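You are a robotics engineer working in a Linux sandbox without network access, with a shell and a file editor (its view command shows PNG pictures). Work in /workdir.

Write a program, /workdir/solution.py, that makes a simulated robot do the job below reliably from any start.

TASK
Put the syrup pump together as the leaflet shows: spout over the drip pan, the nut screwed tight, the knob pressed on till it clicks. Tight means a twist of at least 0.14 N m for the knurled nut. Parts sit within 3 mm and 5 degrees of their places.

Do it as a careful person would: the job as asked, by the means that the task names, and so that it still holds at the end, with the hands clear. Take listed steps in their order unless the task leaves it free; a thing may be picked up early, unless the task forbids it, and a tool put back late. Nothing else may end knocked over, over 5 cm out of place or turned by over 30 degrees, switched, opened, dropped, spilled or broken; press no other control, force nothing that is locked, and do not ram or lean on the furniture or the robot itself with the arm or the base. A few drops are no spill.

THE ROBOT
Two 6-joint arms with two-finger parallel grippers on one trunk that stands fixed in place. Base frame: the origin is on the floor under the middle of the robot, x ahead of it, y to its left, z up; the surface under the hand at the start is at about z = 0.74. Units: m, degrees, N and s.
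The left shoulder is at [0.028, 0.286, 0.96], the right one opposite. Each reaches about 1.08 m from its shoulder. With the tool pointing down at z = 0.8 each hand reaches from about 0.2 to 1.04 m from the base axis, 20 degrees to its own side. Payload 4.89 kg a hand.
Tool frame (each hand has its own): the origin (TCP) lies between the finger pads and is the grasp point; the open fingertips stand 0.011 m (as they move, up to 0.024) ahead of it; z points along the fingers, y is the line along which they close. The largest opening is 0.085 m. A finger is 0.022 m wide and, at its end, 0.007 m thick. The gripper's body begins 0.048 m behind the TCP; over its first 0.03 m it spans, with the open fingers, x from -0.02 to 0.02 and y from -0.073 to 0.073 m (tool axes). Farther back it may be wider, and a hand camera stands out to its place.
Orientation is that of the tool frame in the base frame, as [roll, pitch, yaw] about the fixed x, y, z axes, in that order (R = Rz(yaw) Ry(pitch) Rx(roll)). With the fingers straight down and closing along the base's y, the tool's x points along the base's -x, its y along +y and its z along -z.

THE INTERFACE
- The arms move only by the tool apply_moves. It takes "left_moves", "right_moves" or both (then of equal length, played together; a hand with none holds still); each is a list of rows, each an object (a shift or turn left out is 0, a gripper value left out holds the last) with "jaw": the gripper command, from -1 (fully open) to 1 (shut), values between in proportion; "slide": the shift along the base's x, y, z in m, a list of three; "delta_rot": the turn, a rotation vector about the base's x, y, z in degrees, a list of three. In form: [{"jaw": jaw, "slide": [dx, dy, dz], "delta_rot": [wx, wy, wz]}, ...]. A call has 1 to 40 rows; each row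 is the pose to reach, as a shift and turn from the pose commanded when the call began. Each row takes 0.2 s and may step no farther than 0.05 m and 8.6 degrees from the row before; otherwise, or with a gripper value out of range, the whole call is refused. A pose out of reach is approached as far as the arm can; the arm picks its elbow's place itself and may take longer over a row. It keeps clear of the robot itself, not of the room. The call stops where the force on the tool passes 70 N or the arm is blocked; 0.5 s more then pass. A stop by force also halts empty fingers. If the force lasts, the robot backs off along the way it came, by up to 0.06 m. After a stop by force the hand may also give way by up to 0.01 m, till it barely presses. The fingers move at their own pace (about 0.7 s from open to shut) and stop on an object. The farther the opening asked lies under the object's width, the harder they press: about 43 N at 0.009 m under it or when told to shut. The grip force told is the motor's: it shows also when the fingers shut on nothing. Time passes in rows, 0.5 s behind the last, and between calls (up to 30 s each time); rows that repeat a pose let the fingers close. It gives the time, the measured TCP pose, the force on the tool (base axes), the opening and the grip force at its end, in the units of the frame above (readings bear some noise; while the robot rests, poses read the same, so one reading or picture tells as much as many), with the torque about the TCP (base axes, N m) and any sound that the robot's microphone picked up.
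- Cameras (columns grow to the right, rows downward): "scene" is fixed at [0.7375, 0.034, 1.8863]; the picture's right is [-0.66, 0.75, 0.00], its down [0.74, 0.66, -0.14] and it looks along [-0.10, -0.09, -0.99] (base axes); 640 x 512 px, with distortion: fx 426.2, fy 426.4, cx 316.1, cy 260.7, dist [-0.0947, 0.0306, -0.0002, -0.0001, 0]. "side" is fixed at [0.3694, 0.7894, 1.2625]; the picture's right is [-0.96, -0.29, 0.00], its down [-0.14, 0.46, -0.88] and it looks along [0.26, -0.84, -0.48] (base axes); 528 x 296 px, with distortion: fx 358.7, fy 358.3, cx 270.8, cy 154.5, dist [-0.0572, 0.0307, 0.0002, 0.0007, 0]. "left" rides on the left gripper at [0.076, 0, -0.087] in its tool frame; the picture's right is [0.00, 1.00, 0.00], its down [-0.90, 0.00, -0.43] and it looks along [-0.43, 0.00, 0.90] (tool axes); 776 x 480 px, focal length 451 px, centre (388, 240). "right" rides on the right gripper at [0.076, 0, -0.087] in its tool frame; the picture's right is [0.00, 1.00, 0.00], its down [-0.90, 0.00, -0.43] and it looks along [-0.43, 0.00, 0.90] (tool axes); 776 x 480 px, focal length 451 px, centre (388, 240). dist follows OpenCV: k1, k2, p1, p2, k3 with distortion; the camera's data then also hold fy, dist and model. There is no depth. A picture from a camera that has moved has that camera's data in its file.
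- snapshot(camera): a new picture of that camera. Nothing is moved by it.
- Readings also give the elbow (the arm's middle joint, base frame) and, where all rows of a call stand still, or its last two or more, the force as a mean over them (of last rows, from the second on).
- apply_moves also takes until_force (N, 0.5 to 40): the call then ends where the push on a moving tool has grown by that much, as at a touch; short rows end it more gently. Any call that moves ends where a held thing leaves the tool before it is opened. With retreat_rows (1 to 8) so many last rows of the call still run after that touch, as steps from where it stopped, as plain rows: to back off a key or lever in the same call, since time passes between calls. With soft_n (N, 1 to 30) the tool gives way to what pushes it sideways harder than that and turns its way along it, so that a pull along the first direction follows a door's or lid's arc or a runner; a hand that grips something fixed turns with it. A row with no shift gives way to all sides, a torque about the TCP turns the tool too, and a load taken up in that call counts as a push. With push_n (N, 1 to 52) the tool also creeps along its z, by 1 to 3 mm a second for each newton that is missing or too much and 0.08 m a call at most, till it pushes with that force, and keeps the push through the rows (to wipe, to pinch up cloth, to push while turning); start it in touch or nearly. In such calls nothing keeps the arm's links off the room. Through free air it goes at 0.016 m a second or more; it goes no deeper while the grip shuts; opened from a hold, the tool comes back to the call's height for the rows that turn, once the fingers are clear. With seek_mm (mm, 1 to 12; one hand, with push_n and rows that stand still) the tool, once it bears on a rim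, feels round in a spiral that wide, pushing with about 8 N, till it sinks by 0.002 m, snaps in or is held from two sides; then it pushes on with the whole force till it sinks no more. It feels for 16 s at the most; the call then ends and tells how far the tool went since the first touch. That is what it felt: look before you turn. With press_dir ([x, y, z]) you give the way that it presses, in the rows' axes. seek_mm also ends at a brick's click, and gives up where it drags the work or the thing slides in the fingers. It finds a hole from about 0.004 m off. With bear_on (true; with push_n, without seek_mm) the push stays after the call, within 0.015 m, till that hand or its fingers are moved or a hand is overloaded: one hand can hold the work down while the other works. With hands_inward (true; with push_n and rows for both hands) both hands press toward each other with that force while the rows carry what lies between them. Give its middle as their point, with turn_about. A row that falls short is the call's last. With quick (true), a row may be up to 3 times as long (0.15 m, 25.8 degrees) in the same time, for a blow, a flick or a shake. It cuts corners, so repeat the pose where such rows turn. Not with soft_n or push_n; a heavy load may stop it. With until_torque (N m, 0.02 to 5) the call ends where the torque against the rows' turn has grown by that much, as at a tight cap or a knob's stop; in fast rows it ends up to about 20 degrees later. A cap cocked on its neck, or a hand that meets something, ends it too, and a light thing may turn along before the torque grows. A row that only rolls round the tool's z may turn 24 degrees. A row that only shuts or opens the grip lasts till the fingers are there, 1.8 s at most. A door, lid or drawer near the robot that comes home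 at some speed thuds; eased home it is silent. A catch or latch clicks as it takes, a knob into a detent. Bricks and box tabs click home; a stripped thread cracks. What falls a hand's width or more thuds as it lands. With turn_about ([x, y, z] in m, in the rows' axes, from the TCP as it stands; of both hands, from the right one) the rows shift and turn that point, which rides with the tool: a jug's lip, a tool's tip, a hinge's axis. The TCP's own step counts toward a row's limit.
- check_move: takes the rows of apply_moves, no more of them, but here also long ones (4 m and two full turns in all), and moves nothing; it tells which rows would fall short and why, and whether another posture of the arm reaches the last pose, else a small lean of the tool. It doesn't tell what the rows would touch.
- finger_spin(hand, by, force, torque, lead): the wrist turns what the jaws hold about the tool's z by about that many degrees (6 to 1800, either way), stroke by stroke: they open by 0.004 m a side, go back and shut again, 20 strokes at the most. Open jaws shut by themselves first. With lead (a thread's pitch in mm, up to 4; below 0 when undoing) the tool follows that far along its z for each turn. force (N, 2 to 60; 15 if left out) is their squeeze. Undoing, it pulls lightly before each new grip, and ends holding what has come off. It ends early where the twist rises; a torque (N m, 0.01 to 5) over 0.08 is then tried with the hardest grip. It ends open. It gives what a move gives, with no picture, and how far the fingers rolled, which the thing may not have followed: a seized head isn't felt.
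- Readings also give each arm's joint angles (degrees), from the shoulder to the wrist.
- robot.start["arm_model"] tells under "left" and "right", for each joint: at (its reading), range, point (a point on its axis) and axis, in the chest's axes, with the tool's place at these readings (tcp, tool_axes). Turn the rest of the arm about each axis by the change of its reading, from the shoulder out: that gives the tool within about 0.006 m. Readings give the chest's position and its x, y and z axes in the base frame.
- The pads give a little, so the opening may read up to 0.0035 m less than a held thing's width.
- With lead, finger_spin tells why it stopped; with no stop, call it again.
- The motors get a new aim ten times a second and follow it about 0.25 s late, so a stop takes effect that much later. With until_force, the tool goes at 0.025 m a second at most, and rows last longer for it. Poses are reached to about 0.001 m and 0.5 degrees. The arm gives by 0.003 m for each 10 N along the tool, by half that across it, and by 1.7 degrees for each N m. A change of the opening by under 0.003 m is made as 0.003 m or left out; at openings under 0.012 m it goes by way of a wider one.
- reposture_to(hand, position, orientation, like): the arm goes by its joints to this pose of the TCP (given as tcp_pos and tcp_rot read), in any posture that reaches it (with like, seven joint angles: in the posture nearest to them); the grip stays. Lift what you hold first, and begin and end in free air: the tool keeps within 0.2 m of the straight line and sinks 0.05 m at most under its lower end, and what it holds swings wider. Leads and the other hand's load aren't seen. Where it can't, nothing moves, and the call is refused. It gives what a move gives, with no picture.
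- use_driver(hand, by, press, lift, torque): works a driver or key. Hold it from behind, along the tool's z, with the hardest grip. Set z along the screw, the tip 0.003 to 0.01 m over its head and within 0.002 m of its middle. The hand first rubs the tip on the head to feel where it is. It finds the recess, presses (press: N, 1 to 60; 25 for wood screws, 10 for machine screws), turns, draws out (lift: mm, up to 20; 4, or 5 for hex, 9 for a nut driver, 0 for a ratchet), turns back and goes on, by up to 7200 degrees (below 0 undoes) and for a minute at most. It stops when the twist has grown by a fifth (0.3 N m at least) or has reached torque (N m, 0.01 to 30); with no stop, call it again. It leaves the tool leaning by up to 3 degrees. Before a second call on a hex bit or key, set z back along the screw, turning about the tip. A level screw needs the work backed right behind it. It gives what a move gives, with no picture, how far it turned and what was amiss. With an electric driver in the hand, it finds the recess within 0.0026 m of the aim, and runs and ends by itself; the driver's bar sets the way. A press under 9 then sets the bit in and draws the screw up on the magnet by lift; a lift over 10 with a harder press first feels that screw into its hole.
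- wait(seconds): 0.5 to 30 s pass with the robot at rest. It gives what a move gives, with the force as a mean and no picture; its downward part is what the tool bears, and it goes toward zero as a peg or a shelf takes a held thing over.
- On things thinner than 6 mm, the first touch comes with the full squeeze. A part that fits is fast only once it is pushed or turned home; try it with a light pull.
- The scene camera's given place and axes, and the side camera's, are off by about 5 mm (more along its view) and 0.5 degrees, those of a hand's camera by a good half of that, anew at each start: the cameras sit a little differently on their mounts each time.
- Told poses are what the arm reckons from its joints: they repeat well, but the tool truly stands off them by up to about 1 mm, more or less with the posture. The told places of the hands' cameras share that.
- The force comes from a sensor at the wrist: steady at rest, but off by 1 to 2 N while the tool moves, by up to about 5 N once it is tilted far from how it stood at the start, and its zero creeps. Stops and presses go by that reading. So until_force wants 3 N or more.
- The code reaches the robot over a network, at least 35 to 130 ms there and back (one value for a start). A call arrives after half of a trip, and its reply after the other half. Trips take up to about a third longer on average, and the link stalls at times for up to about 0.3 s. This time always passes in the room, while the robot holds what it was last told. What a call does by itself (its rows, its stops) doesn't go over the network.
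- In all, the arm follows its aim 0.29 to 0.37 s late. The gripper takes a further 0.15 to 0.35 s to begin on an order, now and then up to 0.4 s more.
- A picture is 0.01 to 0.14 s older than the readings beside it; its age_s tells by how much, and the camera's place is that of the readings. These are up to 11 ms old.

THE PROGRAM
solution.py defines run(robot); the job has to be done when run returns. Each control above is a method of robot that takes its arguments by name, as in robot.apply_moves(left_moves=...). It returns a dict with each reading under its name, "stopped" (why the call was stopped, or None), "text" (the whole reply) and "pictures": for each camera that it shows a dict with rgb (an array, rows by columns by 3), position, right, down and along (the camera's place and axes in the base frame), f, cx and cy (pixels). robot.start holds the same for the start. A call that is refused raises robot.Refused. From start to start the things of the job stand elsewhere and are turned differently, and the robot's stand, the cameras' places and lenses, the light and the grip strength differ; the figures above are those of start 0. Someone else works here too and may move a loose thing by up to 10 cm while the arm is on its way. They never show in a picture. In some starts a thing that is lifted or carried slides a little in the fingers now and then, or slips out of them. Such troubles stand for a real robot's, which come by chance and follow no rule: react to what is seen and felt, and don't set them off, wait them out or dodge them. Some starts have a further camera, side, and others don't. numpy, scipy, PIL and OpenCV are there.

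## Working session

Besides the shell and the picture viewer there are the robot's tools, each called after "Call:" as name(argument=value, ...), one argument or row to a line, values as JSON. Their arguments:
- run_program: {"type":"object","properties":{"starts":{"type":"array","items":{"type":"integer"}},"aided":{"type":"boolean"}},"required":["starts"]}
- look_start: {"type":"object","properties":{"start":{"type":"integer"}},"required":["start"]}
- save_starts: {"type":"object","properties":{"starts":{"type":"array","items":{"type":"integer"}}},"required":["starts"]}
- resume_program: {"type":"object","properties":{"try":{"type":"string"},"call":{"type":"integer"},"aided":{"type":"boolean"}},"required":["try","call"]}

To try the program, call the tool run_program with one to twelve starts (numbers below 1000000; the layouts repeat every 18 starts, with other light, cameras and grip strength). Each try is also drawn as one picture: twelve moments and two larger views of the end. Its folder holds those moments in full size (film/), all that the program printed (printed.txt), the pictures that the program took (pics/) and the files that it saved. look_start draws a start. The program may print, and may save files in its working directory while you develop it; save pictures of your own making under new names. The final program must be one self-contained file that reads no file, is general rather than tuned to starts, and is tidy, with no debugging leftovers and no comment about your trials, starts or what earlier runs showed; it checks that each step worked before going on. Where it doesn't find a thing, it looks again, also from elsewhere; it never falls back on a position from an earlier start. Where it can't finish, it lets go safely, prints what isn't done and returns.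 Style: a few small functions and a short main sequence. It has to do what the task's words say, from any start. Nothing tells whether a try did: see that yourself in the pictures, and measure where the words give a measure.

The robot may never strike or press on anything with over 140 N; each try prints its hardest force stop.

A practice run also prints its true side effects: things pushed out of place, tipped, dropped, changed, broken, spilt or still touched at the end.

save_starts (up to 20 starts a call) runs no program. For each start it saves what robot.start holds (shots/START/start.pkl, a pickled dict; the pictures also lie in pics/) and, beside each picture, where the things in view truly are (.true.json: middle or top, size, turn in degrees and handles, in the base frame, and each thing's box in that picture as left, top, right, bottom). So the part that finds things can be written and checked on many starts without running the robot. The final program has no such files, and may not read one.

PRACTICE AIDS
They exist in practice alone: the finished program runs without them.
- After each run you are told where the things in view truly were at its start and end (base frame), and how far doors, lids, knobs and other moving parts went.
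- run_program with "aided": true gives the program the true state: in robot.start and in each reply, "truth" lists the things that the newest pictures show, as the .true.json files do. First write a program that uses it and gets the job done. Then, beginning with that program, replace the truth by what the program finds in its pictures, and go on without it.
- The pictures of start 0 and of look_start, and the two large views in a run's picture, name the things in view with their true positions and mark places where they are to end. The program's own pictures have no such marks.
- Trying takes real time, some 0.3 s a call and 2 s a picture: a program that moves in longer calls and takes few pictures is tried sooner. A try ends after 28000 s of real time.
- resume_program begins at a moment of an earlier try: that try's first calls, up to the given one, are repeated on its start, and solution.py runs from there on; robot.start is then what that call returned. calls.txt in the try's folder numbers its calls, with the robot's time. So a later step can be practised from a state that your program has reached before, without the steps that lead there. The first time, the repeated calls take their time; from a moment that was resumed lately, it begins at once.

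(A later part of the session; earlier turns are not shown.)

```bash
cd /workdir && ls . src dev runs | head -150 && wc -l src/* && cat src/p1*.py src/p2*.py
```

```text
.:
dev
pics
runs
shots
solution.py
src
start0

dev:
ba.py
base.py
brief.sh
build.sh
calls.py
collect.py
ed.py
fit1.py
fit2.py
fit3.py
fit4.py
geo.py
kin.py
lib.py
logwrap.py
mech.py
montage.py
ov.py
par.pkl
sheet.py
t_load.py
t_plan.py
t_vision.py
th0.pkl
th1.pkl
th10.pkl
th12.pkl
th14.pkl
th15.pkl
th17.pkl
th2.pkl
th3.pkl
th4.pkl
th5.pkl
th6.pkl
th8.pkl
th9.pkl
tr.sh
trace.py
util.py
views0.pkl
views1.pkl
views2.pkl
views3.pkl
views4.pkl
views5.pkl
views6.pkl
x.py

runs:
002_start15
003_start0
004_start0
005_start0
006_start0
007_start0
008_start0
009_start0
010_start0
011_start0
012_start19
012_start30
013_start18
013_start20
013_start21
013_start22
013_start23
013_start24
013_start26
013_start27
013_start28
013_start32
013_start33
013_start35
014_start0
015_start0
016_start0
017_start36
017_start37
017_start39
018_start36
019_start36
020_start36
021_start36
022_start36
023_start36
024_start37
024_start41
024_start43
024_start47
024_start48
024_start51

src:
p1_geo.py
p2_see.py
p3_arm.py
p4_plan.py
p5_bench.py
p6_work.py
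  184 src/p1_geo.py
  311 src/p2_see.py
  225 src/p3_arm.py
  111 src/p4_plan.py
  178 src/p5_bench.py
  212 src/p6_work.py
 1221 total
"""Puts the syrup pump together: jar, pump body, plunger, nut and knob, in the leaflet's order.

Things are found by laying models of them over the pictures. Poses are 4 x 4 matrices in the
base frame, in metres and degrees; the models' measures are written in millimetres.
"""
from collections import namedtuple
from contextlib import suppress
from functools import lru_cache
from itertools import chain, islice, product

import cv2
import numpy as np
from numpy.lib.stride_tricks import sliding_window_view
from numpy.linalg import inv, norm
from scipy.spatial import KDTree
from scipy.spatial.transform import Rotation

MM = 0.001
TABLE = 0.74
X, Y, Z = np.eye(3)
PLAIN, BRIGHT, BLACK, RED, GOLD, BLUE = range(-1, 5)


# ---------------------------------------------------------------- geometry

def frame(at=(0, 0, 0), turn=(0, 0, 0)):
    pose = np.eye(4)
    pose[:3, :3], pose[:3, 3] = cv2.Rodrigues(np.radians(turn, dtype=float))[0], at
    return pose


def put(pose, points):
    return points @ pose[:3, :3].T + pose[:3, 3]


def put_each(poses, points):
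    return points @ poses[:, :3, :3].transpose(0, 2, 1) + poses[:, None, :3, 3]


def raised(pose, height):
    return frame(Z * height) @ pose


def unit(vectors):
    return vectors / (norm(vectors, axis=-1, keepdims=True) + 1e-12)


def turn_of(pose):
    return Rotation.from_matrix(pose[:3, :3]).as_rotvec(degrees=True)


def line(a, b, radius=0, step=2.5):
    """Samples of an edge: point, direction and, for a cylinder's side, its signed radius."""
    count = int(norm(b - a) / step) + 1
    points = a + np.outer(np.arange(count) + 0.5, b - a) / count
    return np.c_[points, np.tile([*unit(b - a), radius], (count, 1))]


def ring(radius, z, step=2.5):
    angle = np.linspace(0, 2 * np.pi, int(6.3 * radius / step) + 2, endpoint=False)
    cos, sin, zero = np.cos(angle), np.sin(angle), 0 * angle
    return np.c_[cos * radius, sin * radius, zero + z, -sin, cos, zero, zero]


def corners(half):
    return np.array([(-1, -1, 1), (1, -1, 1), (1, 1, 1), (-1, 1, 1)]) * half


def cage(top, foot):
    return [*map(line, top, foot), *(line(rim[i - 1], rim[i]) for rim in (top, foot) for i in range(4))]


Solid = namedtuple("Solid", "pose half round bore colour edges skin")


def box(x, y, z, colour=PLAIN, bore=(0, 0, 0), lean=0, step=10):
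    """A box from its widths or ranges; the bore (width, length, depth) is cut into its top."""
    low, high = np.array([(-s / 2, s / 2) if np.isscalar(s) else s for s in (x, y, z)]).T
    half = abs(high - low) / 2
    edges = cage(corners(half), corners(half * (1, 1, -1)))
    if bore[2]:
        mouth = corners((bore[0] / 2, bore[1] / 2, half[2]))
        edges += cage(mouth, mouth - Z * bore[2])
    grid = np.array(list(product(*[np.linspace(-1, 1, int(2 * h / step) + 2) for h in half])))
    skin = grid[abs(grid).max(1) == 1] * half
    skin = skin[(skin[:, 2] < half[2]) | (2 * abs(skin) >= bore)[:, :2].any(1)]
    pose = frame(turn=X * lean) @ frame((low + high) / 2 * MM)
    return Solid(pose, half, False, bore, colour, np.vstack(edges), skin)


def rod(a, b, diameter, colour=PLAIN, bore=(0, 0), rims=(-1, 1), step=8):
    """A cylinder between two points or heights; the bore (diameter, depth) is at its end."""
    a, b = [Z * end if np.isscalar(end) else np.array(end) for end in (a, b)]
    radius, half = diameter / 2, norm(b - a) / 2
    edges = [line(-Z * half, Z * half, side * radius) for side in (-1, 1)]
    edges += [ring(radius, end * half) for end in rims]
    if bore[1]:
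        edges.append(ring(bore[0] / 2, half))
    skin = [ring(radius, z, step) for z in np.linspace(-half, half, int(2 * half / step) + 2)]
    skin += [ring((radius + bore[0] / 2) / 2, z, step) for z in (-half, half)]
    pose = frame((a + b) / 2 * MM, X * np.degrees(np.arctan2((a - b)[1], (b - a)[2])))
    return Solid(pose, (radius, radius, half), True, (bore[0], *bore), colour,
                 np.vstack(edges), np.vstack(skin)[:, :3])


def tube(bends, diameter, colour):
    return [rod((0, *a), (0, *b), diameter, colour, rims=()) for a, b in zip(bends, bends[1:])]


class Shape:
    """A rigid model made of boxes and cylinders, for seeing a thing and for keeping off it."""

    def __init__(self, *solids):
        self.back = inv([s.pose for s in solids])
        self.half = np.array([s.half for s in solids])[:, None] * MM
        self.round = np.array([s.round for s in solids])[:, None]
        self.bore = np.array([s.bore for s in solids])[:, None] * MM * (0.5, 0.5, 1)
        self.edges = np.vstack([np.c_[put(s.pose, s.edges[:, :3] * MM), s.edges[:, 3:6]
                                      @ s.pose[:3, :3].T, s.edges[:, 6] * MM] for s in solids])
        self.skin = np.vstack([put(s.pose, s.skin * MM) for s in solids])
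        self.colours = np.concatenate([[s.colour] * len(s.skin) for s in solids])
        self.middle = (self.skin.min(0) + self.skin.max(0)) / 2
        self.radius = norm(self.skin - self.middle, axis=1).max()

    def distance(self, local, half):
        x, y, z = (abs(local) - half).T
        x = np.where(self.round.T, np.hypot(*local.T[:2]) - half.T[0], x)
        over = np.array([x, np.where(self.round.T, -1, y), z])
        return norm(np.maximum(over, 0), axis=0) + np.minimum(over.max(0), 0)

    def gap(self, points):
        """The least distance from the points to the surface, below zero inside."""
        local = put_each(self.back, points)
        return np.maximum(self.distance(local, self.half),
                          -self.distance(local - self.half * Z, self.bore)).min(initial=1)

    def span(self, start, ray, half):
        """Where rays enter and leave each solid."""
        first, second = (-half - start) / ray, (half - start) / ray
        a, b = (ray[..., :2] ** 2).sum(2), (start * ray)[..., :2].sum(2)
        c = (start[..., :2] ** 2).sum(2) - half[..., 0] ** 2
        root = np.where(self.round, np.sqrt(np.maximum(b * b - a * c, 0)), np.inf)
        return (np.maximum(np.minimum(first, second).max(2), (-b - root) / a),
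                np.minimum(np.maximum(first, second).min(2), (-b + root) / a))

    def hides(self, points, eye, margin=-0.2 * MM):
        start = put_each(self.back, points)
        ray = put_each(self.back, eye[None]) - start + 1e-12
        enter, leave = np.clip(self.span(start, ray, self.half + margin), 0, 1)
        opens, closes = self.span(start - self.half * Z, ray, self.bore - margin)
        return ((leave > enter) & ((enter < opens) | (leave > closes))).any(0)

    def outline(self, eye, most=600):
        """Points and directions of the edges that show from the eye."""
        edges = self.edges[::len(self.edges) // most + 1]
        points, along, radius = edges[:, :3], edges[:, 3:6], edges[:, 6:]
        across = np.cross(along, eye - points)
        lean = np.minimum(abs(radius) / (norm(across, axis=1, keepdims=True) + 1e-9), 1)
        points = (points + radius * unit(across) * np.sqrt(1 - lean ** 2)
                  + abs(radius) * lean * np.cross(unit(across), along))
        shown = ~self.hides(points, eye)
        return points[shown], along[shown]


SHAPES = {
    "leaflet": Shape(box(420, (-1, 0), (0, 305), BRIGHT, lean=30, step=40)),
    "housing": Shape(box(98.5, 142.5, (0, 89.5), bore=(57.2, 101.2, 70)),
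                     box(95, (74, 141), (0, 9.6), BLACK)),
    "stand": Shape(box(139, 118, (0, 7.5), BLACK), box((-64.5, -57), 108, (7.5, 99), BLACK),
                   box((-5.5, 2), 108, (7.5, 99), BLACK),
                   rod((47.7, 0, 7.5), (47.7, 0, 29), 34, BLACK, (24, 22), [1])),
    "jar": Shape(box(56, 100, (0, 100), BRIGHT, bore=(50.6, 94.6, 97.3))),
    "body": Shape(box(58.4, 103.3, (0, 3)), box(48, 92, (-6, 0)),
                  rod((0, -20, -84.4), (0, -20, 44.7), 26.8, BRIGHT, bore=(22, 65)),
                  *tube([(-7, -75.7), (28, -75.7), (34, -69.7), (34, 36.2), (40, 42.2),
                         (101.6, 42.2), (107.6, 36.2), (107.6, 20)], 8, BRIGHT)),
    "plunger": Shape(rod(0, 2.2, 15.6, BLUE, rims=()), rod(2.2, 17, 19.2, BLUE),
                     rod(17, 50, 17, rims=()), rod(50, 55, 19.3, BLUE),
                     rod(55, 113.7, 12), rod(113.7, 115, 8.9, rims=[1])),
    "nut": Shape(rod(16.5, 0, 37.5, GOLD, (27.5, 12), [1]),
                 rod(16.5, 18, 35.2, GOLD, (12.7, 2), [1])),
    "knob": Shape(rod(13, 0, 23, RED, bore=(12.5, 12)), rod(13, 22, 39.3, RED),
                  rod(22, 27, 22, RED, rims=())),
}


# ---------------------------------------------------------------- seeing

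WORKTOP = np.array([(x, y, TABLE) for x in np.arange(0.22, 1.15, 0.01)
                    for y in np.arange(-0.78, 0.78, 0.01)])
LIKELY, FAINT = 0.47, 0.33  # shares of a model's edges that a picture bears out
Match = namedtuple("Match", "score share colour pose")


class View:
    """One picture with its camera's pose and the shapes known to stand in front."""

    def __init__(self, picture, mount=np.eye(4)):
        self.rgb, self.screens = picture["rgb"], []
        self.pose = np.eye(4)
        self.pose[:3] = np.transpose([picture[k] for k in ("right", "down", "along", "position")])
        self.pose = self.pose @ mount
        self.focal = np.array([picture["f"], picture.get("fy", picture["f"])])
        self.centre = np.array([picture["cx"], picture["cy"]]) - 0.5
        self.bend = picture.get("dist", (0, 0))[:2]
        self.tone = cv2.GaussianBlur(np.log(self.rgb.astype(np.float32) + 40), (0, 0), 0.7)
        middle = WORKTOP[(norm(WORKTOP - WORKTOP.mean(0), axis=1) < 0.5) & self.shows(WORKTOP)]
        samples = np.vstack([self.sample(self.tone, middle), *self.tone[::60, ::60]])
        self.tint = self.tone - np.median(samples, axis=0)
        red, green, blue = self.tint.transpose(2, 0, 1)
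        warm, yellow = red - green, green - blue
        shades = [np.minimum(green, blue) - 0.15, -0.45 - np.maximum(red, blue),
                  warm - np.maximum(yellow, 0) - 0.2, yellow - 0.2, blue - red - 0.2]
        self.trust = np.ones_like(red)
        self.colours = np.clip(np.array(shades) / 0.15, 0, 1)

    def pixels(self, points):
        seen = put(inv(self.pose), points)
        flat = seen[..., :2] / np.maximum(seen[..., 2:], MM)
        r2 = np.minimum((flat ** 2).sum(-1, keepdims=True), 2)
        return flat * (1 + self.bend[0] * r2 + self.bend[1] * r2 ** 2) * self.focal + self.centre

    def point(self, pixel, height):
        flat = bent = (pixel - self.centre) / self.focal
        for _ in range(8):
            flat = bent / (1 + self.bend[0] * (flat @ flat) + self.bend[1] * (flat @ flat) ** 2)
        ray = self.pose[:3, :3] @ [*flat, 1]
        return self.pose[:3, 3] + ray * (height - self.pose[2, 3]) / ray[2]

    def sample(self, image, points):
        columns, rows = self.pixels(points).round().astype(int).T
        return image[rows.clip(0, image.shape[0] - 1), columns.clip(0, image.shape[1] - 1)]

    def table(self):
        """The part of the picture that the table takes up, with all that stands on it."""
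        red, green, blue = cv2.blur(self.tint, (5, 5)).transpose(2, 0, 1)
        bare = np.uint8((abs(green) < 0.25) & (abs(red - blue) < 0.07))
        bare = cv2.morphologyEx(bare, cv2.MORPH_OPEN, np.ones((9, 9)))
        _, labels, sizes, _ = cv2.connectedComponentsWithStats(bare)
        hull = cv2.convexHull(cv2.findNonZero(np.uint8(labels == np.argmax([0, *sizes[1:, 4]]))))
        return cv2.erode(cv2.fillConvexPoly(0 * bare, hull, 1), np.ones((7, 7)))

    def beside(self, shape, pose):
        """The part of the picture that a thing leaves free."""
        hull = cv2.convexHull(np.int32(self.pixels(put(pose, shape.skin))))
        free = cv2.fillConvexPoly(np.ones(self.rgb.shape[:2], np.float32), hull, 0)
        return cv2.erode(free, np.ones((7, 7)))

    def shows(self, points, screens=()):
        pixels = self.pixels(points)
        shown = ((pixels > 3) & (pixels + 4 < self.rgb.shape[1::-1])).all(1)
        for shape, pose, margin in [*self.screens, *screens]:
            shown &= ~shape.hides(put(inv(pose), points), put(inv(pose), self.pose[:3, 3]), margin)
        return shown

    def outline(self, shape, pose, screens=(), most=600):
        """The edges in view: their model points, pixels and normals in the picture."""
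        eye = put(inv(pose), self.pose[:3, 3])
        points, along = shape.outline(eye, most)
        pixels, ahead = self.pixels(put(pose, np.array([points, points + along * 1e-4])))
        cells = np.round(pixels / max(2, 1.5 * MM * self.focal[0] / norm(eye))) @ (1, 10000)
        kept = np.unique(cells, return_index=True)[1]
        kept = kept[self.shows(put(pose, points[kept]), screens)]
        return points[kept], pixels[kept], unit(ahead - pixels)[kept, ::-1] * (1, -1)

    def patches(self, shape, pose, screens=(), most=100):
        """The coloured surface in view: its model points and the colours expected there."""
        chosen = np.flatnonzero(shape.colours != PLAIN)
        chosen = chosen[::len(chosen) // most + 1]
        points = shape.skin[chosen]
        shown = ~shape.hides(points, put(inv(pose), self.pose[:3, 3]))
        shown &= self.shows(put(pose, points), screens)
        return points[shown], shape.colours[chosen][shown]

    def marks(self, shape, pose, screens=()):
        """All that should show of a shape: model points, the map for each, and their weights."""
        edges, _, normals = self.outline(shape, pose, screens, most=250)
        ways = np.round(np.arctan2(normals[:, 1], normals[:, 0]) * 8 / np.pi).astype(int) % 8
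        patches, colours = self.patches(shape, pose, screens)
        counts = np.array([len(edges), len(patches)])
        return np.r_[edges, patches], np.r_[5 + ways, colours], np.repeat((1, 0.3) / (counts + 20), counts)

    def edges_near(self, pixels, normals, reach):
        """How far along each normal the picture has an edge, and how clear that edge is."""
        steps = np.arange(-int(2 * reach) - 2, int(2 * reach) + 3)
        across = pixels[:, None] + normals[:, None] * steps[:, None]
        along = normals[:, None, ::-1] * (1, -1)
        tones = sum(cv2.remap(self.tone, np.float32(across + k * along), None, cv2.INTER_LINEAR,
                              borderMode=cv2.BORDER_REPLICATE) for k in (-1.5, 0, 1.5)) / 3
        slope = norm(tones[:, 2:] - tones[:, :-2], axis=2)
        a, b, c = slope[:, :-2], slope[:, 1:-1], slope[:, 2:]
        offset = steps[2:-2] + np.clip((a - c) / 2 / np.minimum(a - 2 * b + c, -1e-6), -0.5, 0.5)
        weight = (b >= np.maximum(a, c)) * b * b / (b * b + 0.01)
        weight = weight * np.exp(-0.5 * (offset / reach) ** 2)
        best = np.arange(len(pixels)), weight.argmax(1)
        return offset[best], weight[best]

    def maps(self, shape, spot):
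        """A scale that suits a shape, and so shrunk, maps of five colours and eight edge directions."""
        scale = min(1.0, norm(spot - self.pose[:3, 3]) / self.focal[0] / (shape.radius / 25))

        def shrunk(image):
            return cv2.resize(image, None, fx=scale, fy=scale, interpolation=cv2.INTER_AREA)
        rows, columns = np.gradient(shrunk(self.tone), axis=(0, 1))
        power = (rows ** 2 + columns ** 2).sum(2) + 1e-9
        edges = [(((np.cos(a) * columns + np.sin(a) * rows) ** 2).sum(2) / power) ** 3
                 * power / (power + 0.01) for a in np.arange(8) * np.pi / 8]
        edges = edges - np.mean(edges, axis=0) / 2
        return scale, np.float32([*map(shrunk, self.colours), *edges]) * shrunk(self.trust)


def displaced(guess, pivot, away):
    return pivot @ frame(away[:3] * MM, away[3:]) @ inv(pivot) @ guess


def fit(views, shape, guess, slack, reaches, screens=(), pivot=None, start=np.zeros(6)):
    """Draws a pose onto the edges in the views.

    slack: how far the guess may be off, in mm along and in degrees about the pivot's axes.
    reaches: how many pixels away edges are sought, round by round.
    """
    pivot = frame(put(guess, shape.middle)) if pivot is None else pivot

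    def posed(away):
        return displaced(guess, pivot, away * slack)

    away = start
    for reach in reaches:
        pose, nudged = posed(away), [posed(away + nudge) for nudge in np.eye(6) / 100]
        normal, pull = np.eye(6), -away
        for view in views:
            points, pixels, normals = view.outline(shape, pose, screens)
            if len(points):
                offset, weight = view.edges_near(pixels, normals, reach)
                weight = weight / (1 + (2 * offset / reach) ** 2) / (3 * reach)
                slopes = (([view.pixels(put(p, points)) for p in nudged] - pixels) * normals).sum(2) * 100
                normal, pull = normal + slopes * weight @ slopes.T, pull + slopes @ (weight * offset)
        away = away + np.linalg.solve(normal + np.eye(6), pull)
    return judge(views, shape, posed(away), screens, away @ away)


def judge(views, shape, pose, screens=(), doubt=0):
    """How well the views bear a pose out: by all that it explains, and by its share of edges."""
    edges, trust, colours = [0.0] * 10, [1.0] * 10, [0.0]
    for view in views:
        points, pixels, normals = view.outline(shape, pose, screens)
        if len(points):
            edges.extend(view.edges_near(pixels, normals, 1.2)[1])
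            trust.extend(view.sample(view.trust, put(pose, points)))
        points, expected = view.patches(shape, pose, screens)
        columns, rows = view.pixels(put(pose, points)).round().astype(int).T
        colours.extend(view.colours[expected, rows, columns])
    score = np.mean(np.multiply(edges, trust)) + np.mean(colours) / 5 - 0.3 - doubt / 300
    return Match(score * len(edges) ** 0.5, np.mean(edges), np.mean(colours), pose)


def best_of(matches):
    return max(matches, key=lambda match: match.score)


def refit(views, shape, guess, slack, screens=(), pivot=None):
    """The best of the fits that start at the guess and at the likeliest poses round it."""
    pivot = frame(put(guess, shape.middle)) if pivot is None else pivot
    starts, scores = np.random.default_rng(0).normal(size=(2000, 6)), np.zeros(2000)
    poses = np.array([displaced(guess, pivot, start * slack) for start in starts])
    for view in views:
        scale, maps = view.maps(shape, pivot[:3, 3])
        points, channels, weights = view.marks(shape, guess, screens)
        cells = ((view.pixels(put_each(poses, points)) + 0.5) * scale).astype(int)
        columns, rows = cells.clip(0, np.subtract(maps.shape[:0:-1], 1)).T
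        scores += weights @ maps[channels[:, None], rows, columns]
    return best_of(fit(views, shape, guess, slack, (8, 6, 4, 3, 2, 1.5, 1, 1), screens, pivot, start)
                   for start in [np.zeros(6), *starts[scores.argsort()[-12:]]])


def resting(shape, turn, spot):
    pose = frame(spot - put(turn, shape.middle)) @ turn
    return raised(pose, spot[2] - put(pose, shape.skin)[:, 2].min())


def search(view, shape, spot, tried, radius):
    """Slides the shape, turned each way, round a spot in the picture; the best poses first."""
    scale, maps = view.maps(shape, spot)
    reach = int(radius / norm(spot - view.pose[:3, 3]) * view.focal[0] * scale)
    maps = np.pad(maps, [(0, 0), (reach, reach + 2), (reach, reach + 2)])
    windows, found = sliding_window_view(maps, (2 * reach + 1,) * 2, (1, 2)), []
    for pose in (resting(shape, turn, spot) for turn in tried):
        points, channels, weights = view.marks(shape, pose)
        columns, rows = ((view.pixels(put(pose, points)) + 0.5) * scale).astype(int).T
        score = np.tensordot(np.float32(weights), windows[channels, rows, columns], 1)
        middle = put(pose, shape.middle)
        peak = np.array(np.unravel_index(score.argmax(), score.shape))[::-1] - reach
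        place = view.point(view.pixels(middle) + peak / scale, middle[2])
        found.append((score.max(), frame(place - middle) @ pose))
    return [pose for _, pose in sorted(found, key=lambda f: -f[0])]


def turns(headings, tilts=(0,), spins=(0,)):
    return [frame(turn=Z * heading) @ frame(turn=Y * tilt) @ frame(turn=Z * spin)
            for heading, tilt, spin in product(headings, tilts, spins) if tilt % 180 or not spin]


ANY_TURN = [turn for tilt in range(0, 181, 15) for turn in turns(
    range(0, 360, 15), [tilt], np.arange(0, 360, 360 / (1 + round(23 * np.sin(np.radians(tilt))))))]
LEVEL, LOOSE = (10, 10, 1, 0.2, 0.2, 5), (8, 8, 8, 8, 8, 8)
Look = namedtuple("Look", "colour sure slack turns")  # sure: a score that only the thing reaches
LOOKS = {
    "leaflet": Look(BRIGHT, 9, LEVEL, turns(range(54, 127, 3))),
    "housing": Look(BLACK, 8, (10, 10, 1, 0.02, 0.02, 5), turns(range(45, 136, 5))),
    "stand": Look(BLACK, 5.5, LEVEL, turns(range(0, 360, 6))),
    "jar": Look(BRIGHT, 10, LEVEL, turns(range(0, 360, 8), (0, 90, 180), (0, 90))),
    "body": Look(BRIGHT, 7, LOOSE, turns(range(0, 360, 10), (0, 79), (0, 180))
                 + turns(range(0, 360, 10), [70], [90])),
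    "plunger": Look(BLUE, 5.5, LOOSE, turns(range(0, 360, 10), (3, 91))),
    "nut": Look(GOLD, 6, LEVEL, turns([0], (0, 180)) + turns(range(0, 360, 20), [90])),
    "knob": Look(RED, 6, LEVEL, turns([0], (0, 180)) + turns(range(0, 360, 20), [58])),
}


def without(things, *names):
    return {name: pose for name, pose in things.items() if name not in names}


def screens_of(things):
    return [(SHAPES[name], pose, -MM) for name, pose in things.items()]


def gap(points, things, radius=0):
    """The room between balls round the points and the things."""
    least = 1
    for name, pose in things.items():
        shape, local = SHAPES[name], put(inv(pose), points)
        near = norm(local - shape.middle, axis=1) < shape.radius + radius + 0.05
        least = min(least, shape.gap(local[near]) - radius)
    return least


def spots(view, name, things):
    """The places on the table that have most of a thing's colour, other things left aside."""
    shape, level = SHAPES[name], WORKTOP + Z * max(SHAPES[name].middle[2], 0.02)
    colour = view.colours[LOOKS[name].colour] * view.table()
    for other, pose in things.items():
        if other in ("leaflet", "housing") or LOOKS[other].colour == LOOKS[name].colour:
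            colour *= 0.03 * (other != "leaflet") + view.beside(SHAPES[other], pose)
    size = shape.radius * view.focal[0] / (view.pose[2, 3] - TABLE)
    amount = view.sample(cv2.GaussianBlur(colour, (0, 0), size / 4), level) * view.shows(level)
    found = []
    while len(found) < 4 and amount.max() > 0.002:
        found.append(WORKTOP[amount.argmax()])
        amount[norm(WORKTOP - found[-1], axis=1) < min(shape.radius, 0.1) + 0.02] = 0
    return found


def under(name, pose):
    return np.array([*put(pose, SHAPES[name].middle)[:2], TABLE])


def identify(views, name, spot, things, look, radius, reaches, count):
    """The best match for a thing near a spot, among poses that the other things leave room for."""
    shape, matches = SHAPES[name], [Match(0, 0, 0, frame(spot))]
    for view in views:
        if "leaflet" in things:
            view.trust = 0.5 + view.beside(SHAPES["leaflet"], things["leaflet"]) / 2
        rough = (pose for pose in search(view, shape, spot, look.turns, radius)
                 if gap(put(pose, shape.skin), things) > -0.02)
        matches += [fit(views, shape, pose, look.slack, reaches, screens_of(things))
                    for pose in islice(rough, count)]
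    return best_of(matches)


def guesses(view, name, things):
    """Where a picture from far off may show a thing, the likeliest first."""
    found, reaches = [], (3, 2, 1.5, 1)
    for spot in spots(view, name, things):
        radius = min(SHAPES[name].radius, 0.12) + 0.02
        rough = identify([view], name, spot, things, LOOKS[name], radius, reaches, 3)
        fine = identify([view], name, under(name, rough.pose), things, LOOKS[name], 0.02, reaches, 6)
        found.append(best_of([rough, fine]))
    found.sort(key=lambda match: -match.score - 4 * min(match.colour, 0.4))
    return [match.pose for match in found if match.score > 0]


def recognise(views, name, spot, things):
    """A thing in close views: lying as it usually does, or else leaning or on top of something."""
    usual, matches = LOOKS[name], []
    loose = usual._replace(slack=LOOSE)
    for look, height in [(usual, 0), (loose._replace(turns=ANY_TURN), 0),
                         *product([loose], (0.02, 0.06, 0.09, 0.125))]:
        rough = identify(views, name, spot + Z * height, things, look, 0.07, (12, 9, 6, 4, 3, 2, 1), 15)
        level, free = [refit(views, SHAPES[name], rough.pose, np.minimum(slack, 3), screens_of(things))
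                       for slack in (look.slack, LOOSE)]
        matches.append(free if free.score > 1.15 * level.score else level)
        if best_of(matches).score > usual.sure:
            break
    return best_of(matches)
```

```bash
cd /workdir && cat src/p3*.py src/p4*.py
```

```text
# ---------------------------------------------------------------- the arms

DOWN = frame(turn=Y * 180)
STAND_OFF = frame(-Z * 0.06)
CAMERA = frame((0.0755, 0, -0.0867), -Y * 25.52) @ frame(turn=Z * 90)
LIMITS = np.array([(-100, 62), (-60, 105), (14, 158), (-60, 265), (20, 160), (-168, 168)]).T
PADS = Shape(*[box((10.9, 11), (44.43 * s, 49.39 * s), (-26.1, 7.83)) for s in (-1, 1)])
SPARE = 12  # mm by which the fingers open wider than what they take
GIVE = (0.3, 0.3, 0.45)  # mm by which the arm yields to each newton
Load = namedtuple("Load", "name pose origin")


class Mishap(Exception):
    """A step went wrong, and has to be tried afresh."""


class Dropped(Mishap):
    """A part has slipped out of the fingers."""


def fingertip(width):
    """How far the fingertips stand ahead of the TCP at an opening, both in mm."""
    return np.sqrt(57.15 ** 2 - (width / 2 - 5.4) ** 2) - 32.4


@lru_cache(None)
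def hand_shape(width, whole=True):
    tip, half = fingertip(max(width - SPARE, 0)), width / 2
    fingers = [box(x, (side * half, side * (half + y)), (tip - back, tip - front), step=7)
               for x, y, back, front in ((22, 7, 38, 0), (22, 13, 38, 6), (30, 31, 62, 38))
               for side in (-1, 1)]
    palm = [box(39, 126 + width / 4, (-92, -48), step=9), rod(-220, -90, 78, step=20),
            box((-58, 95), 34, (-120, -82), step=9)]
    return Shape(*fingers, *(palm if whole else []))


def mount_error(view, tool):
    """How a hand's camera truly sits, from the light strips on the pads of the open fingers."""
    rims = [((y, z), (y + 1.6 * way, z)) for y, way in ((45.2, -1), (48.6, 1)) for z in range(-24, 4, 3)]
    rims += [((y, -25.1), (y, -27.1)) for y in np.linspace(45.5, 48.5, 10)]
    pairs = np.array([[(11, y * side, z) for y, z in pair] for pair in rims for side in (-1, 1)])
    shifts = np.mgrid[-8:8:0.7, -8:8:0.7, -12:12:0.7].reshape(3, -1).T
    tones = view.sample(view.tone[..., 1], put(tool, (pairs + shifts[:, None, None]) * MM))
    guess = tool @ frame(shifts[np.minimum(tones[0] - tones[1], 0.8).mean(0).argmax()] * MM)
    seen = fit([view], PADS, guess, (1, 1, 1, 0.05, 0.05, 0.05), (3, 2, 1.5, 1, 1)).pose
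    return inv(view.pose) @ tool @ inv(seen) @ view.pose


class Arm:
    """One arm: where it can go, how it gets there and what its camera sees."""

    def __init__(self, robot, name):
        self.robot, self.name, self.side = robot, name, 1 if name == "right" else -1
        self.reply, self.width, self.load, self.heard, self.tare = robot.start, 85, None, "", 0
        self.mount = mount_error(View(robot.start["pictures"][name]), self.pose)
        self.home = frame((0.3, -0.65 * self.side, 1.12), -Z * 30 * self.side) @ DOWN

    def links(self, q):
        """The frames of the shoulder, the elbow, the three wrist joints and the tool."""
        s = self.side
        frames = [frame((0.06, -0.42 * s, 0.96), Z * s * q[0]) @ frame(Y * s * 0.007, Y * q[1])]
        for link in (frame(Z * 0.425, Y * q[2]), frame(Z * 0.392, -Y * q[3]),
                     frame(Y * s * 0.127, X * s * (90 - q[4])), frame(X * 0.1) @ DOWN,
                     frame(Z * 0.2421, Z * s * q[5])):
            frames.append(frames[-1] @ link)
        return np.array(frames)

    def joints(self, pose):
        """The joint angles for a pose; one out of reach is drawn in toward the shoulder."""
        s, (x, y, z, tcp) = self.side, pose[:3].T
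        wrist = tcp - 0.2421 * z - (0.06, -0.42 * s, 0.96)
        heading = np.arctan2(wrist[1], wrist[0]) - s * np.arcsin(min(1, 0.134 / norm(wrist[:2])))
        out, across = frame(turn=Z * np.degrees(heading))[:3, :2].T
        link = unit(np.cross(z, across))
        far, high = (wrist - 0.1 * link) @ out, (wrist - 0.1 * link)[2]
        far = min(far, np.sqrt(max(0.811 ** 2 - high ** 2, 0)))
        elbow = np.arccos(np.clip((far ** 2 + high ** 2 - 0.334289) / 0.3332, -1, 1))
        lift = np.arctan2(far, high) - np.arctan2(np.sin(elbow), 0.425 / 0.392 + np.cos(elbow))
        return np.degrees([s * heading, lift, elbow, lift + elbow + np.arctan2(link[2], link @ out),
                           np.arccos(s * across @ z), s * np.arctan2(link @ y, -link @ x)])

    def clearance(self, q, things, width, load=None):
        frames = self.links(q)
        points = [hand_shape(width).skin] + ([put(load.pose, SHAPES[load.name].skin)] if load else [])
        limbs = np.vstack(np.linspace(frames[1:4, :3, 3], frames[2:5, :3, 3], 8))
        points = put(frames[-1], np.vstack(points))
        over_table = min(points[:, 2].min(), limbs[:, 2].min() - 0.08) - TABLE
        return min(gap(points, things), gap(limbs, things, 0.065), 4 * over_table)

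    def stretch(self, pose):
        """A cost that grows toward the joints' limits, endless where the pose is out of reach."""
        q = self.joints(pose)
        room = np.minimum(q - LIMITS[0], LIMITS[1] - q)
        return np.inf if room.min() < 0 else (np.maximum(1 - room / 25, 0) ** 2).sum()

    def strain(self, poses, things, width, load=None):
        """The cost of the worst of some poses, by reach and by the room left round the hand."""
        cost = max(map(self.stretch, poses))
        if cost == np.inf:
            return cost
        room = min(self.clearance(self.joints(p), things, width, load) for p in poses)
        return cost + (8 * MM / room) ** 2 if room > 2.5 * MM else np.inf

    def route(self, start, goal, things, width, load=None):
        """Joint paths up, across and down, crossing at the lowest level that is well clear."""
        far = norm((goal - start)[:2, 3]) > 0.25
        for level in np.arange(TABLE + 0.2 if far else min(start[2, 3], goal[2, 3]), 1.35, 0.03):
            up, down = [[self.joints(raised(p, h)) for h in np.linspace(0, max(level - p[2, 3], 0), 9)]
                        for p in (start, goal)]
            across = np.linspace(up[-1], down[-1], int(abs(up[-1] - down[-1]).max() / 3) + 2)
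            if all(self.clearance(q, things, width, load) > 0.035 for q in across):
                break
        return up, across, down[::-1]

    def read(self, what):
        return np.array(self.reply[f"{self.name}_{what}"])

    @property
    def pose(self):
        turn = Rotation.from_euler("xyz", self.read("tcp_rot"), degrees=True)
        return frame(self.read("tcp_pos"), turn.as_rotvec(degrees=True))

    @property
    def held(self):
        return self.pose @ self.load.pose

    def holding(self, place, height):
        """The tool's pose that has the load so many mm over a place."""
        return raised(place @ inv(self.load.pose), height * MM)

    @property
    def wrench(self):
        return np.r_[self.read("ft_force"), self.read("moment")] - self.tare

    def send(self, rows, **options):
        """Plays rows; tells whether a touch ended them, and objects if the load has gone."""
        self.reply = self.robot.apply_moves(**{f"{self.name}_moves": rows}, **options)
        self.heard += str(self.reply.get("heard", ""))
        if self.load and self.read("gripper_width") < self.width * MM / 2:
            name, self.load = self.load.name, None
            raise Dropped(f"the {name} left the fingers")
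        return bool(self.reply["stopped"])

    def follow(self, poses, **options):
        for first in range(0, len(poses), 20):
            now = self.pose
            rows = [{"slide": (p - now)[:3, 3].tolist(), "delta_rot": turn_of(p @ inv(now)).tolist()}
                    for p in poses[first:first + 20]]
            if self.send(rows, **options):
                return True
        return False

    def shift(self, goal, step=0.012, **options):
        """Goes straight to a pose; tells whether something stopped the hand."""
        now = self.pose
        way, turn = (goal - now)[:3, 3], turn_of(inv(now) @ goal)
        count = int(max(norm(way) / step, norm(turn) / 5)) + 1
        return self.follow([frame(way * t) @ now @ frame(turn=turn * t)
                            for t in np.arange(1, count + 1) / count], **options)

    def travel(self, goal, things):
        poses, step = [], 0.03 if self.load else 0.042
        for leg in self.route(self.pose, goal, things, self.width, self.load):
            tools = [self.links(q)[-1] for q in leg]
            rows = np.cumsum([0] + [max(norm((b - a)[:3, 3]) / step, norm(turn_of(inv(a) @ b)) / 7.5)
                                    for a, b in zip(tools, tools[1:])])
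            marks = np.linspace(0, rows[-1], int(rows[-1] + 0.95) + 1)[1:]
            path = np.transpose([np.interp(marks, rows, angles) for angles in np.transpose(leg)])
            poses += [self.links(q)[-1] for q in [*path, *path[-1:]]]
        if self.follow(poses):
            raise Mishap(f"the {self.name} arm was stopped: {self.reply['stopped']}")

    def poise(self, goal):
        """Comes down to a pose in short moves, each making good the last one's error."""
        for height in (4, 2, 0):
            self.shift(raised(goal, height * MM))
        self.tare, self.heard = self.tare + self.wrench, ""

    def press(self, floor, most):
        """Presses down in steps, giving way sideways, to a height, a lasting force or a click."""
        heights = [np.inf] * 4
        while self.pose[2, 3] > floor[2, 3] and heights[-1] <= heights[-4] - 0.3 * MM and not self.clicked():
            force, twist = self.wrench[:3], self.wrench[5]
            slide = np.clip((force - Z * most) * GIVE, (-1, -1, -2), 1) * MM
            self.send([{"slide": slide.tolist(), "delta_rot": [0, 0, np.clip(3 * twist, -1, 1)]}])
            if force[2] > 0.7 * most:
                heights.append(self.pose[2, 3])
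        self.send([{"slide": [0, 0, max(self.wrench[2] - 2, 0) * GIVE[2] * MM]}])

    def clicked(self):
        return "snap" in self.heard or "click" in self.heard

    def shut(self):
        """Shuts the fingers and tells how many mm they stay apart."""
        self.send([{"jaw": 1}])
        return self.read("gripper_width") / MM

    def open(self, width):
        self.load, self.width = None, width
        self.send([{"jaw": 1 - 2 * width / 85}])

    def let_go(self):
        self.open(self.width + SPARE if self.load else self.width)
        self.shift(self.pose @ STAND_OFF)

    def look(self):
        self.reply = self.robot.wait(seconds=0.5)
        view = View(self.robot.snapshot(camera=self.name)["pictures"][self.name], self.mount)
        view.screens.append((hand_shape(self.width, whole=False), self.pose, 1.5 * MM))
        return view

    def check_load(self, things):
        """Sees how the part sits between the pads, and tells how many mm it has slid along them."""
        name, guess, pivot = self.load.name, self.held, self.pose @ frame(Z * 0.01)
        pivot[:3, 0] = unit(np.cross(pivot[:3, 1], guess[:3, 2]))
        pivot[:3, 2] = np.cross(pivot[:3, 0], pivot[:3, 1])
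        view, spin = self.look(), 4 if name == "body" else 0.3
        seen = best_of(refit([view], SHAPES[name], guess, (slid, 0.3, slid, 0.3, 2 * slid, spin),
                             screens_of(things), pivot) for slid in (1.5, 6))
        if seen.share < FAINT:
            raise Mishap(f"the {name} sits askew in the fingers")
        self.load = self.load._replace(pose=inv(self.pose) @ seen.pose)
        return norm((seen.pose - guess)[:3, 3]) / MM


# ---------------------------------------------------------------- choosing grips and viewpoints

ALL_ROUND = range(0, 360, 30)
PITCHES = [-8, 8, *range(-180, 180, 15)]
# Where the pads may take a part: its width there, the point, the ways round, a cost.
HOLDS = {
    "jar": [*[(56, (0, y, z), (90, 270), abs(y) / 38 + (91 - z) / 82)
              for y in (0, -38, 38) for z in (91, 50, 9)],
            *[(3, (0, y, 90), (0, 180), 4) for y in (-48.5, 48.5)],
            *[(3, (x, 0, 90), (90, 270), 3) for x in (-26.5, 26.5)]],
    "body": [(27, (0, -20, z), range(0, 360, 15), cost) for z, cost in ((25, 0), (32, 1), (-30, 0), (-60, 1))],
    "plunger": [(12, (0, 0, z), ALL_ROUND, cost) for z, cost in ((97, 0), (84, 0.5), (104, 1))],
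    "nut": [(37, (0, 0, z), ALL_ROUND, cost) for z, cost in ((13.5, 0), (4.5, 0), (17.5, 1), (0.5, 1))],
    "knob": [(39, (0, 0, z), ALL_ROUND, abs(z - 17.5) / 8) for z in (17.5, 11)],
}
RESTS = {
    "jar": turns(ALL_ROUND) + turns(ALL_ROUND, [90], (90, 270)),
    "body": turns(ALL_ROUND, [79], (0, 180)),
    "plunger": turns(ALL_ROUND, [93], (0, 180)),
    "nut": turns(ALL_ROUND, (0, 90), (0, 180)),
    "knob": turns(ALL_ROUND, (0, 58), (0, 180)),
}
Plan = namedtuple("Plan", "cost arm width grip goal")
NO_PLAN = Plan(np.inf, None, None, None, None)


def cheapest(options):
    return sorted(options, key=lambda option: option[0])


def grip_at(point, roll, pitch, width):
    """The tool's pose with the fingertips 11 mm beyond a point."""
    return (frame(np.multiply(point, MM), Z * roll) @ frame(turn=Y * pitch) @ DOWN
            @ frame(Z * (11 - fingertip(width)) * MM))


@lru_cache(None)
def grips(name):
    """The grips in which only the pads touch the part: cost, width and the tool's pose on it."""
    found = []
    for width, point, rolls, cost in HOLDS[name]:
        skin = hand_shape(width + SPARE).skin
        swept = np.vstack([skin, skin[skin[:, 2] > -0.04] - Z * 0.03])
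        for roll, pitch in product(rolls, PITCHES):
            grip = grip_at(point, roll, pitch, width)
            if SHAPES[name].gap(put(grip, swept)) > 4 * MM:
                found.append((cost + min(abs(pitch) / 30, 2), width, grip))
    return cheapest(found)


def swept(tool, rise):
    """The poses that the hand passes in coming to a grip and in lifting from it."""
    return [tool, tool @ frame(-Z * 0.025), tool @ STAND_OFF, raised(tool, rise / 2), raised(tool, rise)]


def plan_move(arms, name, things, goals, rise):
    """The best arm and grip for carrying a part to one of some goals, each given with a cost."""
    others, best = without(things, name), NO_PLAN

    @lru_cache(None)
    def strain(arm, width, rise, *numbers):
        tool = np.reshape(numbers, (4, 4))
        if tool[2, 2] > -0.25:
            return np.inf
        return 3 * (1 + tool[2, 2]) ** 2 + arm.strain(swept(tool, rise), others, width + SPARE)

    for (cost, width, grip), arm in product(grips(name), arms):
        if cost < best.cost:
            cost += strain(arm, width, 0.05, *(things[name] @ grip).round(5).flat)
        for extra, goal in goals:
            if cost + extra < best.cost:
                total = cost + extra + strain(arm, width, rise, *(goal @ grip).round(5).flat)
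                best = cheapest([best, Plan(total, arm, width, grip, goal)])[0]
    return best


def plan_strokes(arms, place, width, things):
    """The best arm and the longest run of grips for working round an upright axis, clockwise."""
    options = [(np.inf, None, [])]
    for arm, pitch in product(arms, (0, -8, 8, -16, 16, -25, 25)):
        run = []
        for roll in range(720, 0, -8):
            tool = place @ grip_at((0, 0, 0), roll, pitch, width)
            if run and abs(arm.joints(tool) - arm.joints(run[-1])).max() > 30:
                run = []
            run = [*run, tool] if arm.strain([tool, raised(tool, 0.01)], things, width + SPARE) < 1.5 else []
            if len(run) > 8:
                options.append((100 / len(run) + arm.stretch(run[len(run) // 2]) + abs(pitch) / 10, arm, run))
    cost, arm, run = cheapest(options)[0]
    if cost == np.inf:
        raise Mishap("no hand gets at the top of the pump")
    return arm, run


def viewpoints(arms, name, things):
    """Arm and pose for each of two views of a thing; none if it is out of reach."""
    shape, pose, options = SHAPES[name], things[name], [(np.inf, [])]
    edges, screens = put(pose, shape.edges[::5, :3]), screens_of(without(things, name))
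    for arm, heading, lean, distance in product(arms, ALL_ROUND, (0, 20, 35), (0.2, 0.27, 0.36)):
        camera = frame(put(pose, shape.middle), Z * heading) @ frame(turn=-Y * lean) @ DOWN @ CAMERA
        tool = camera @ frame((0, 0.02, -distance - shape.radius)) @ inv(CAMERA)
        pair = [tool @ frame(Y * side) for side in (-0.08, 0.08)]
        cost = max(map(arm.stretch, pair)) + distance * 5 + lean / 100
        if cost < np.inf and min(arm.clearance(arm.joints(p), things, 85) for p in pair) > 0.04:
            hidden = sum(s.hides(put(inv(at), edges), put(inv(at) @ p, CAMERA[:3, 3])).mean()
                         for s, at, _ in screens for p in pair)
            way = abs(arm.joints(tool) - arm.joints(arm.pose)).max()
            options.append((cost + 3 * hidden + way / 150, [(arm, p) for p in pair]))
    return cheapest(options)[0][1]
```

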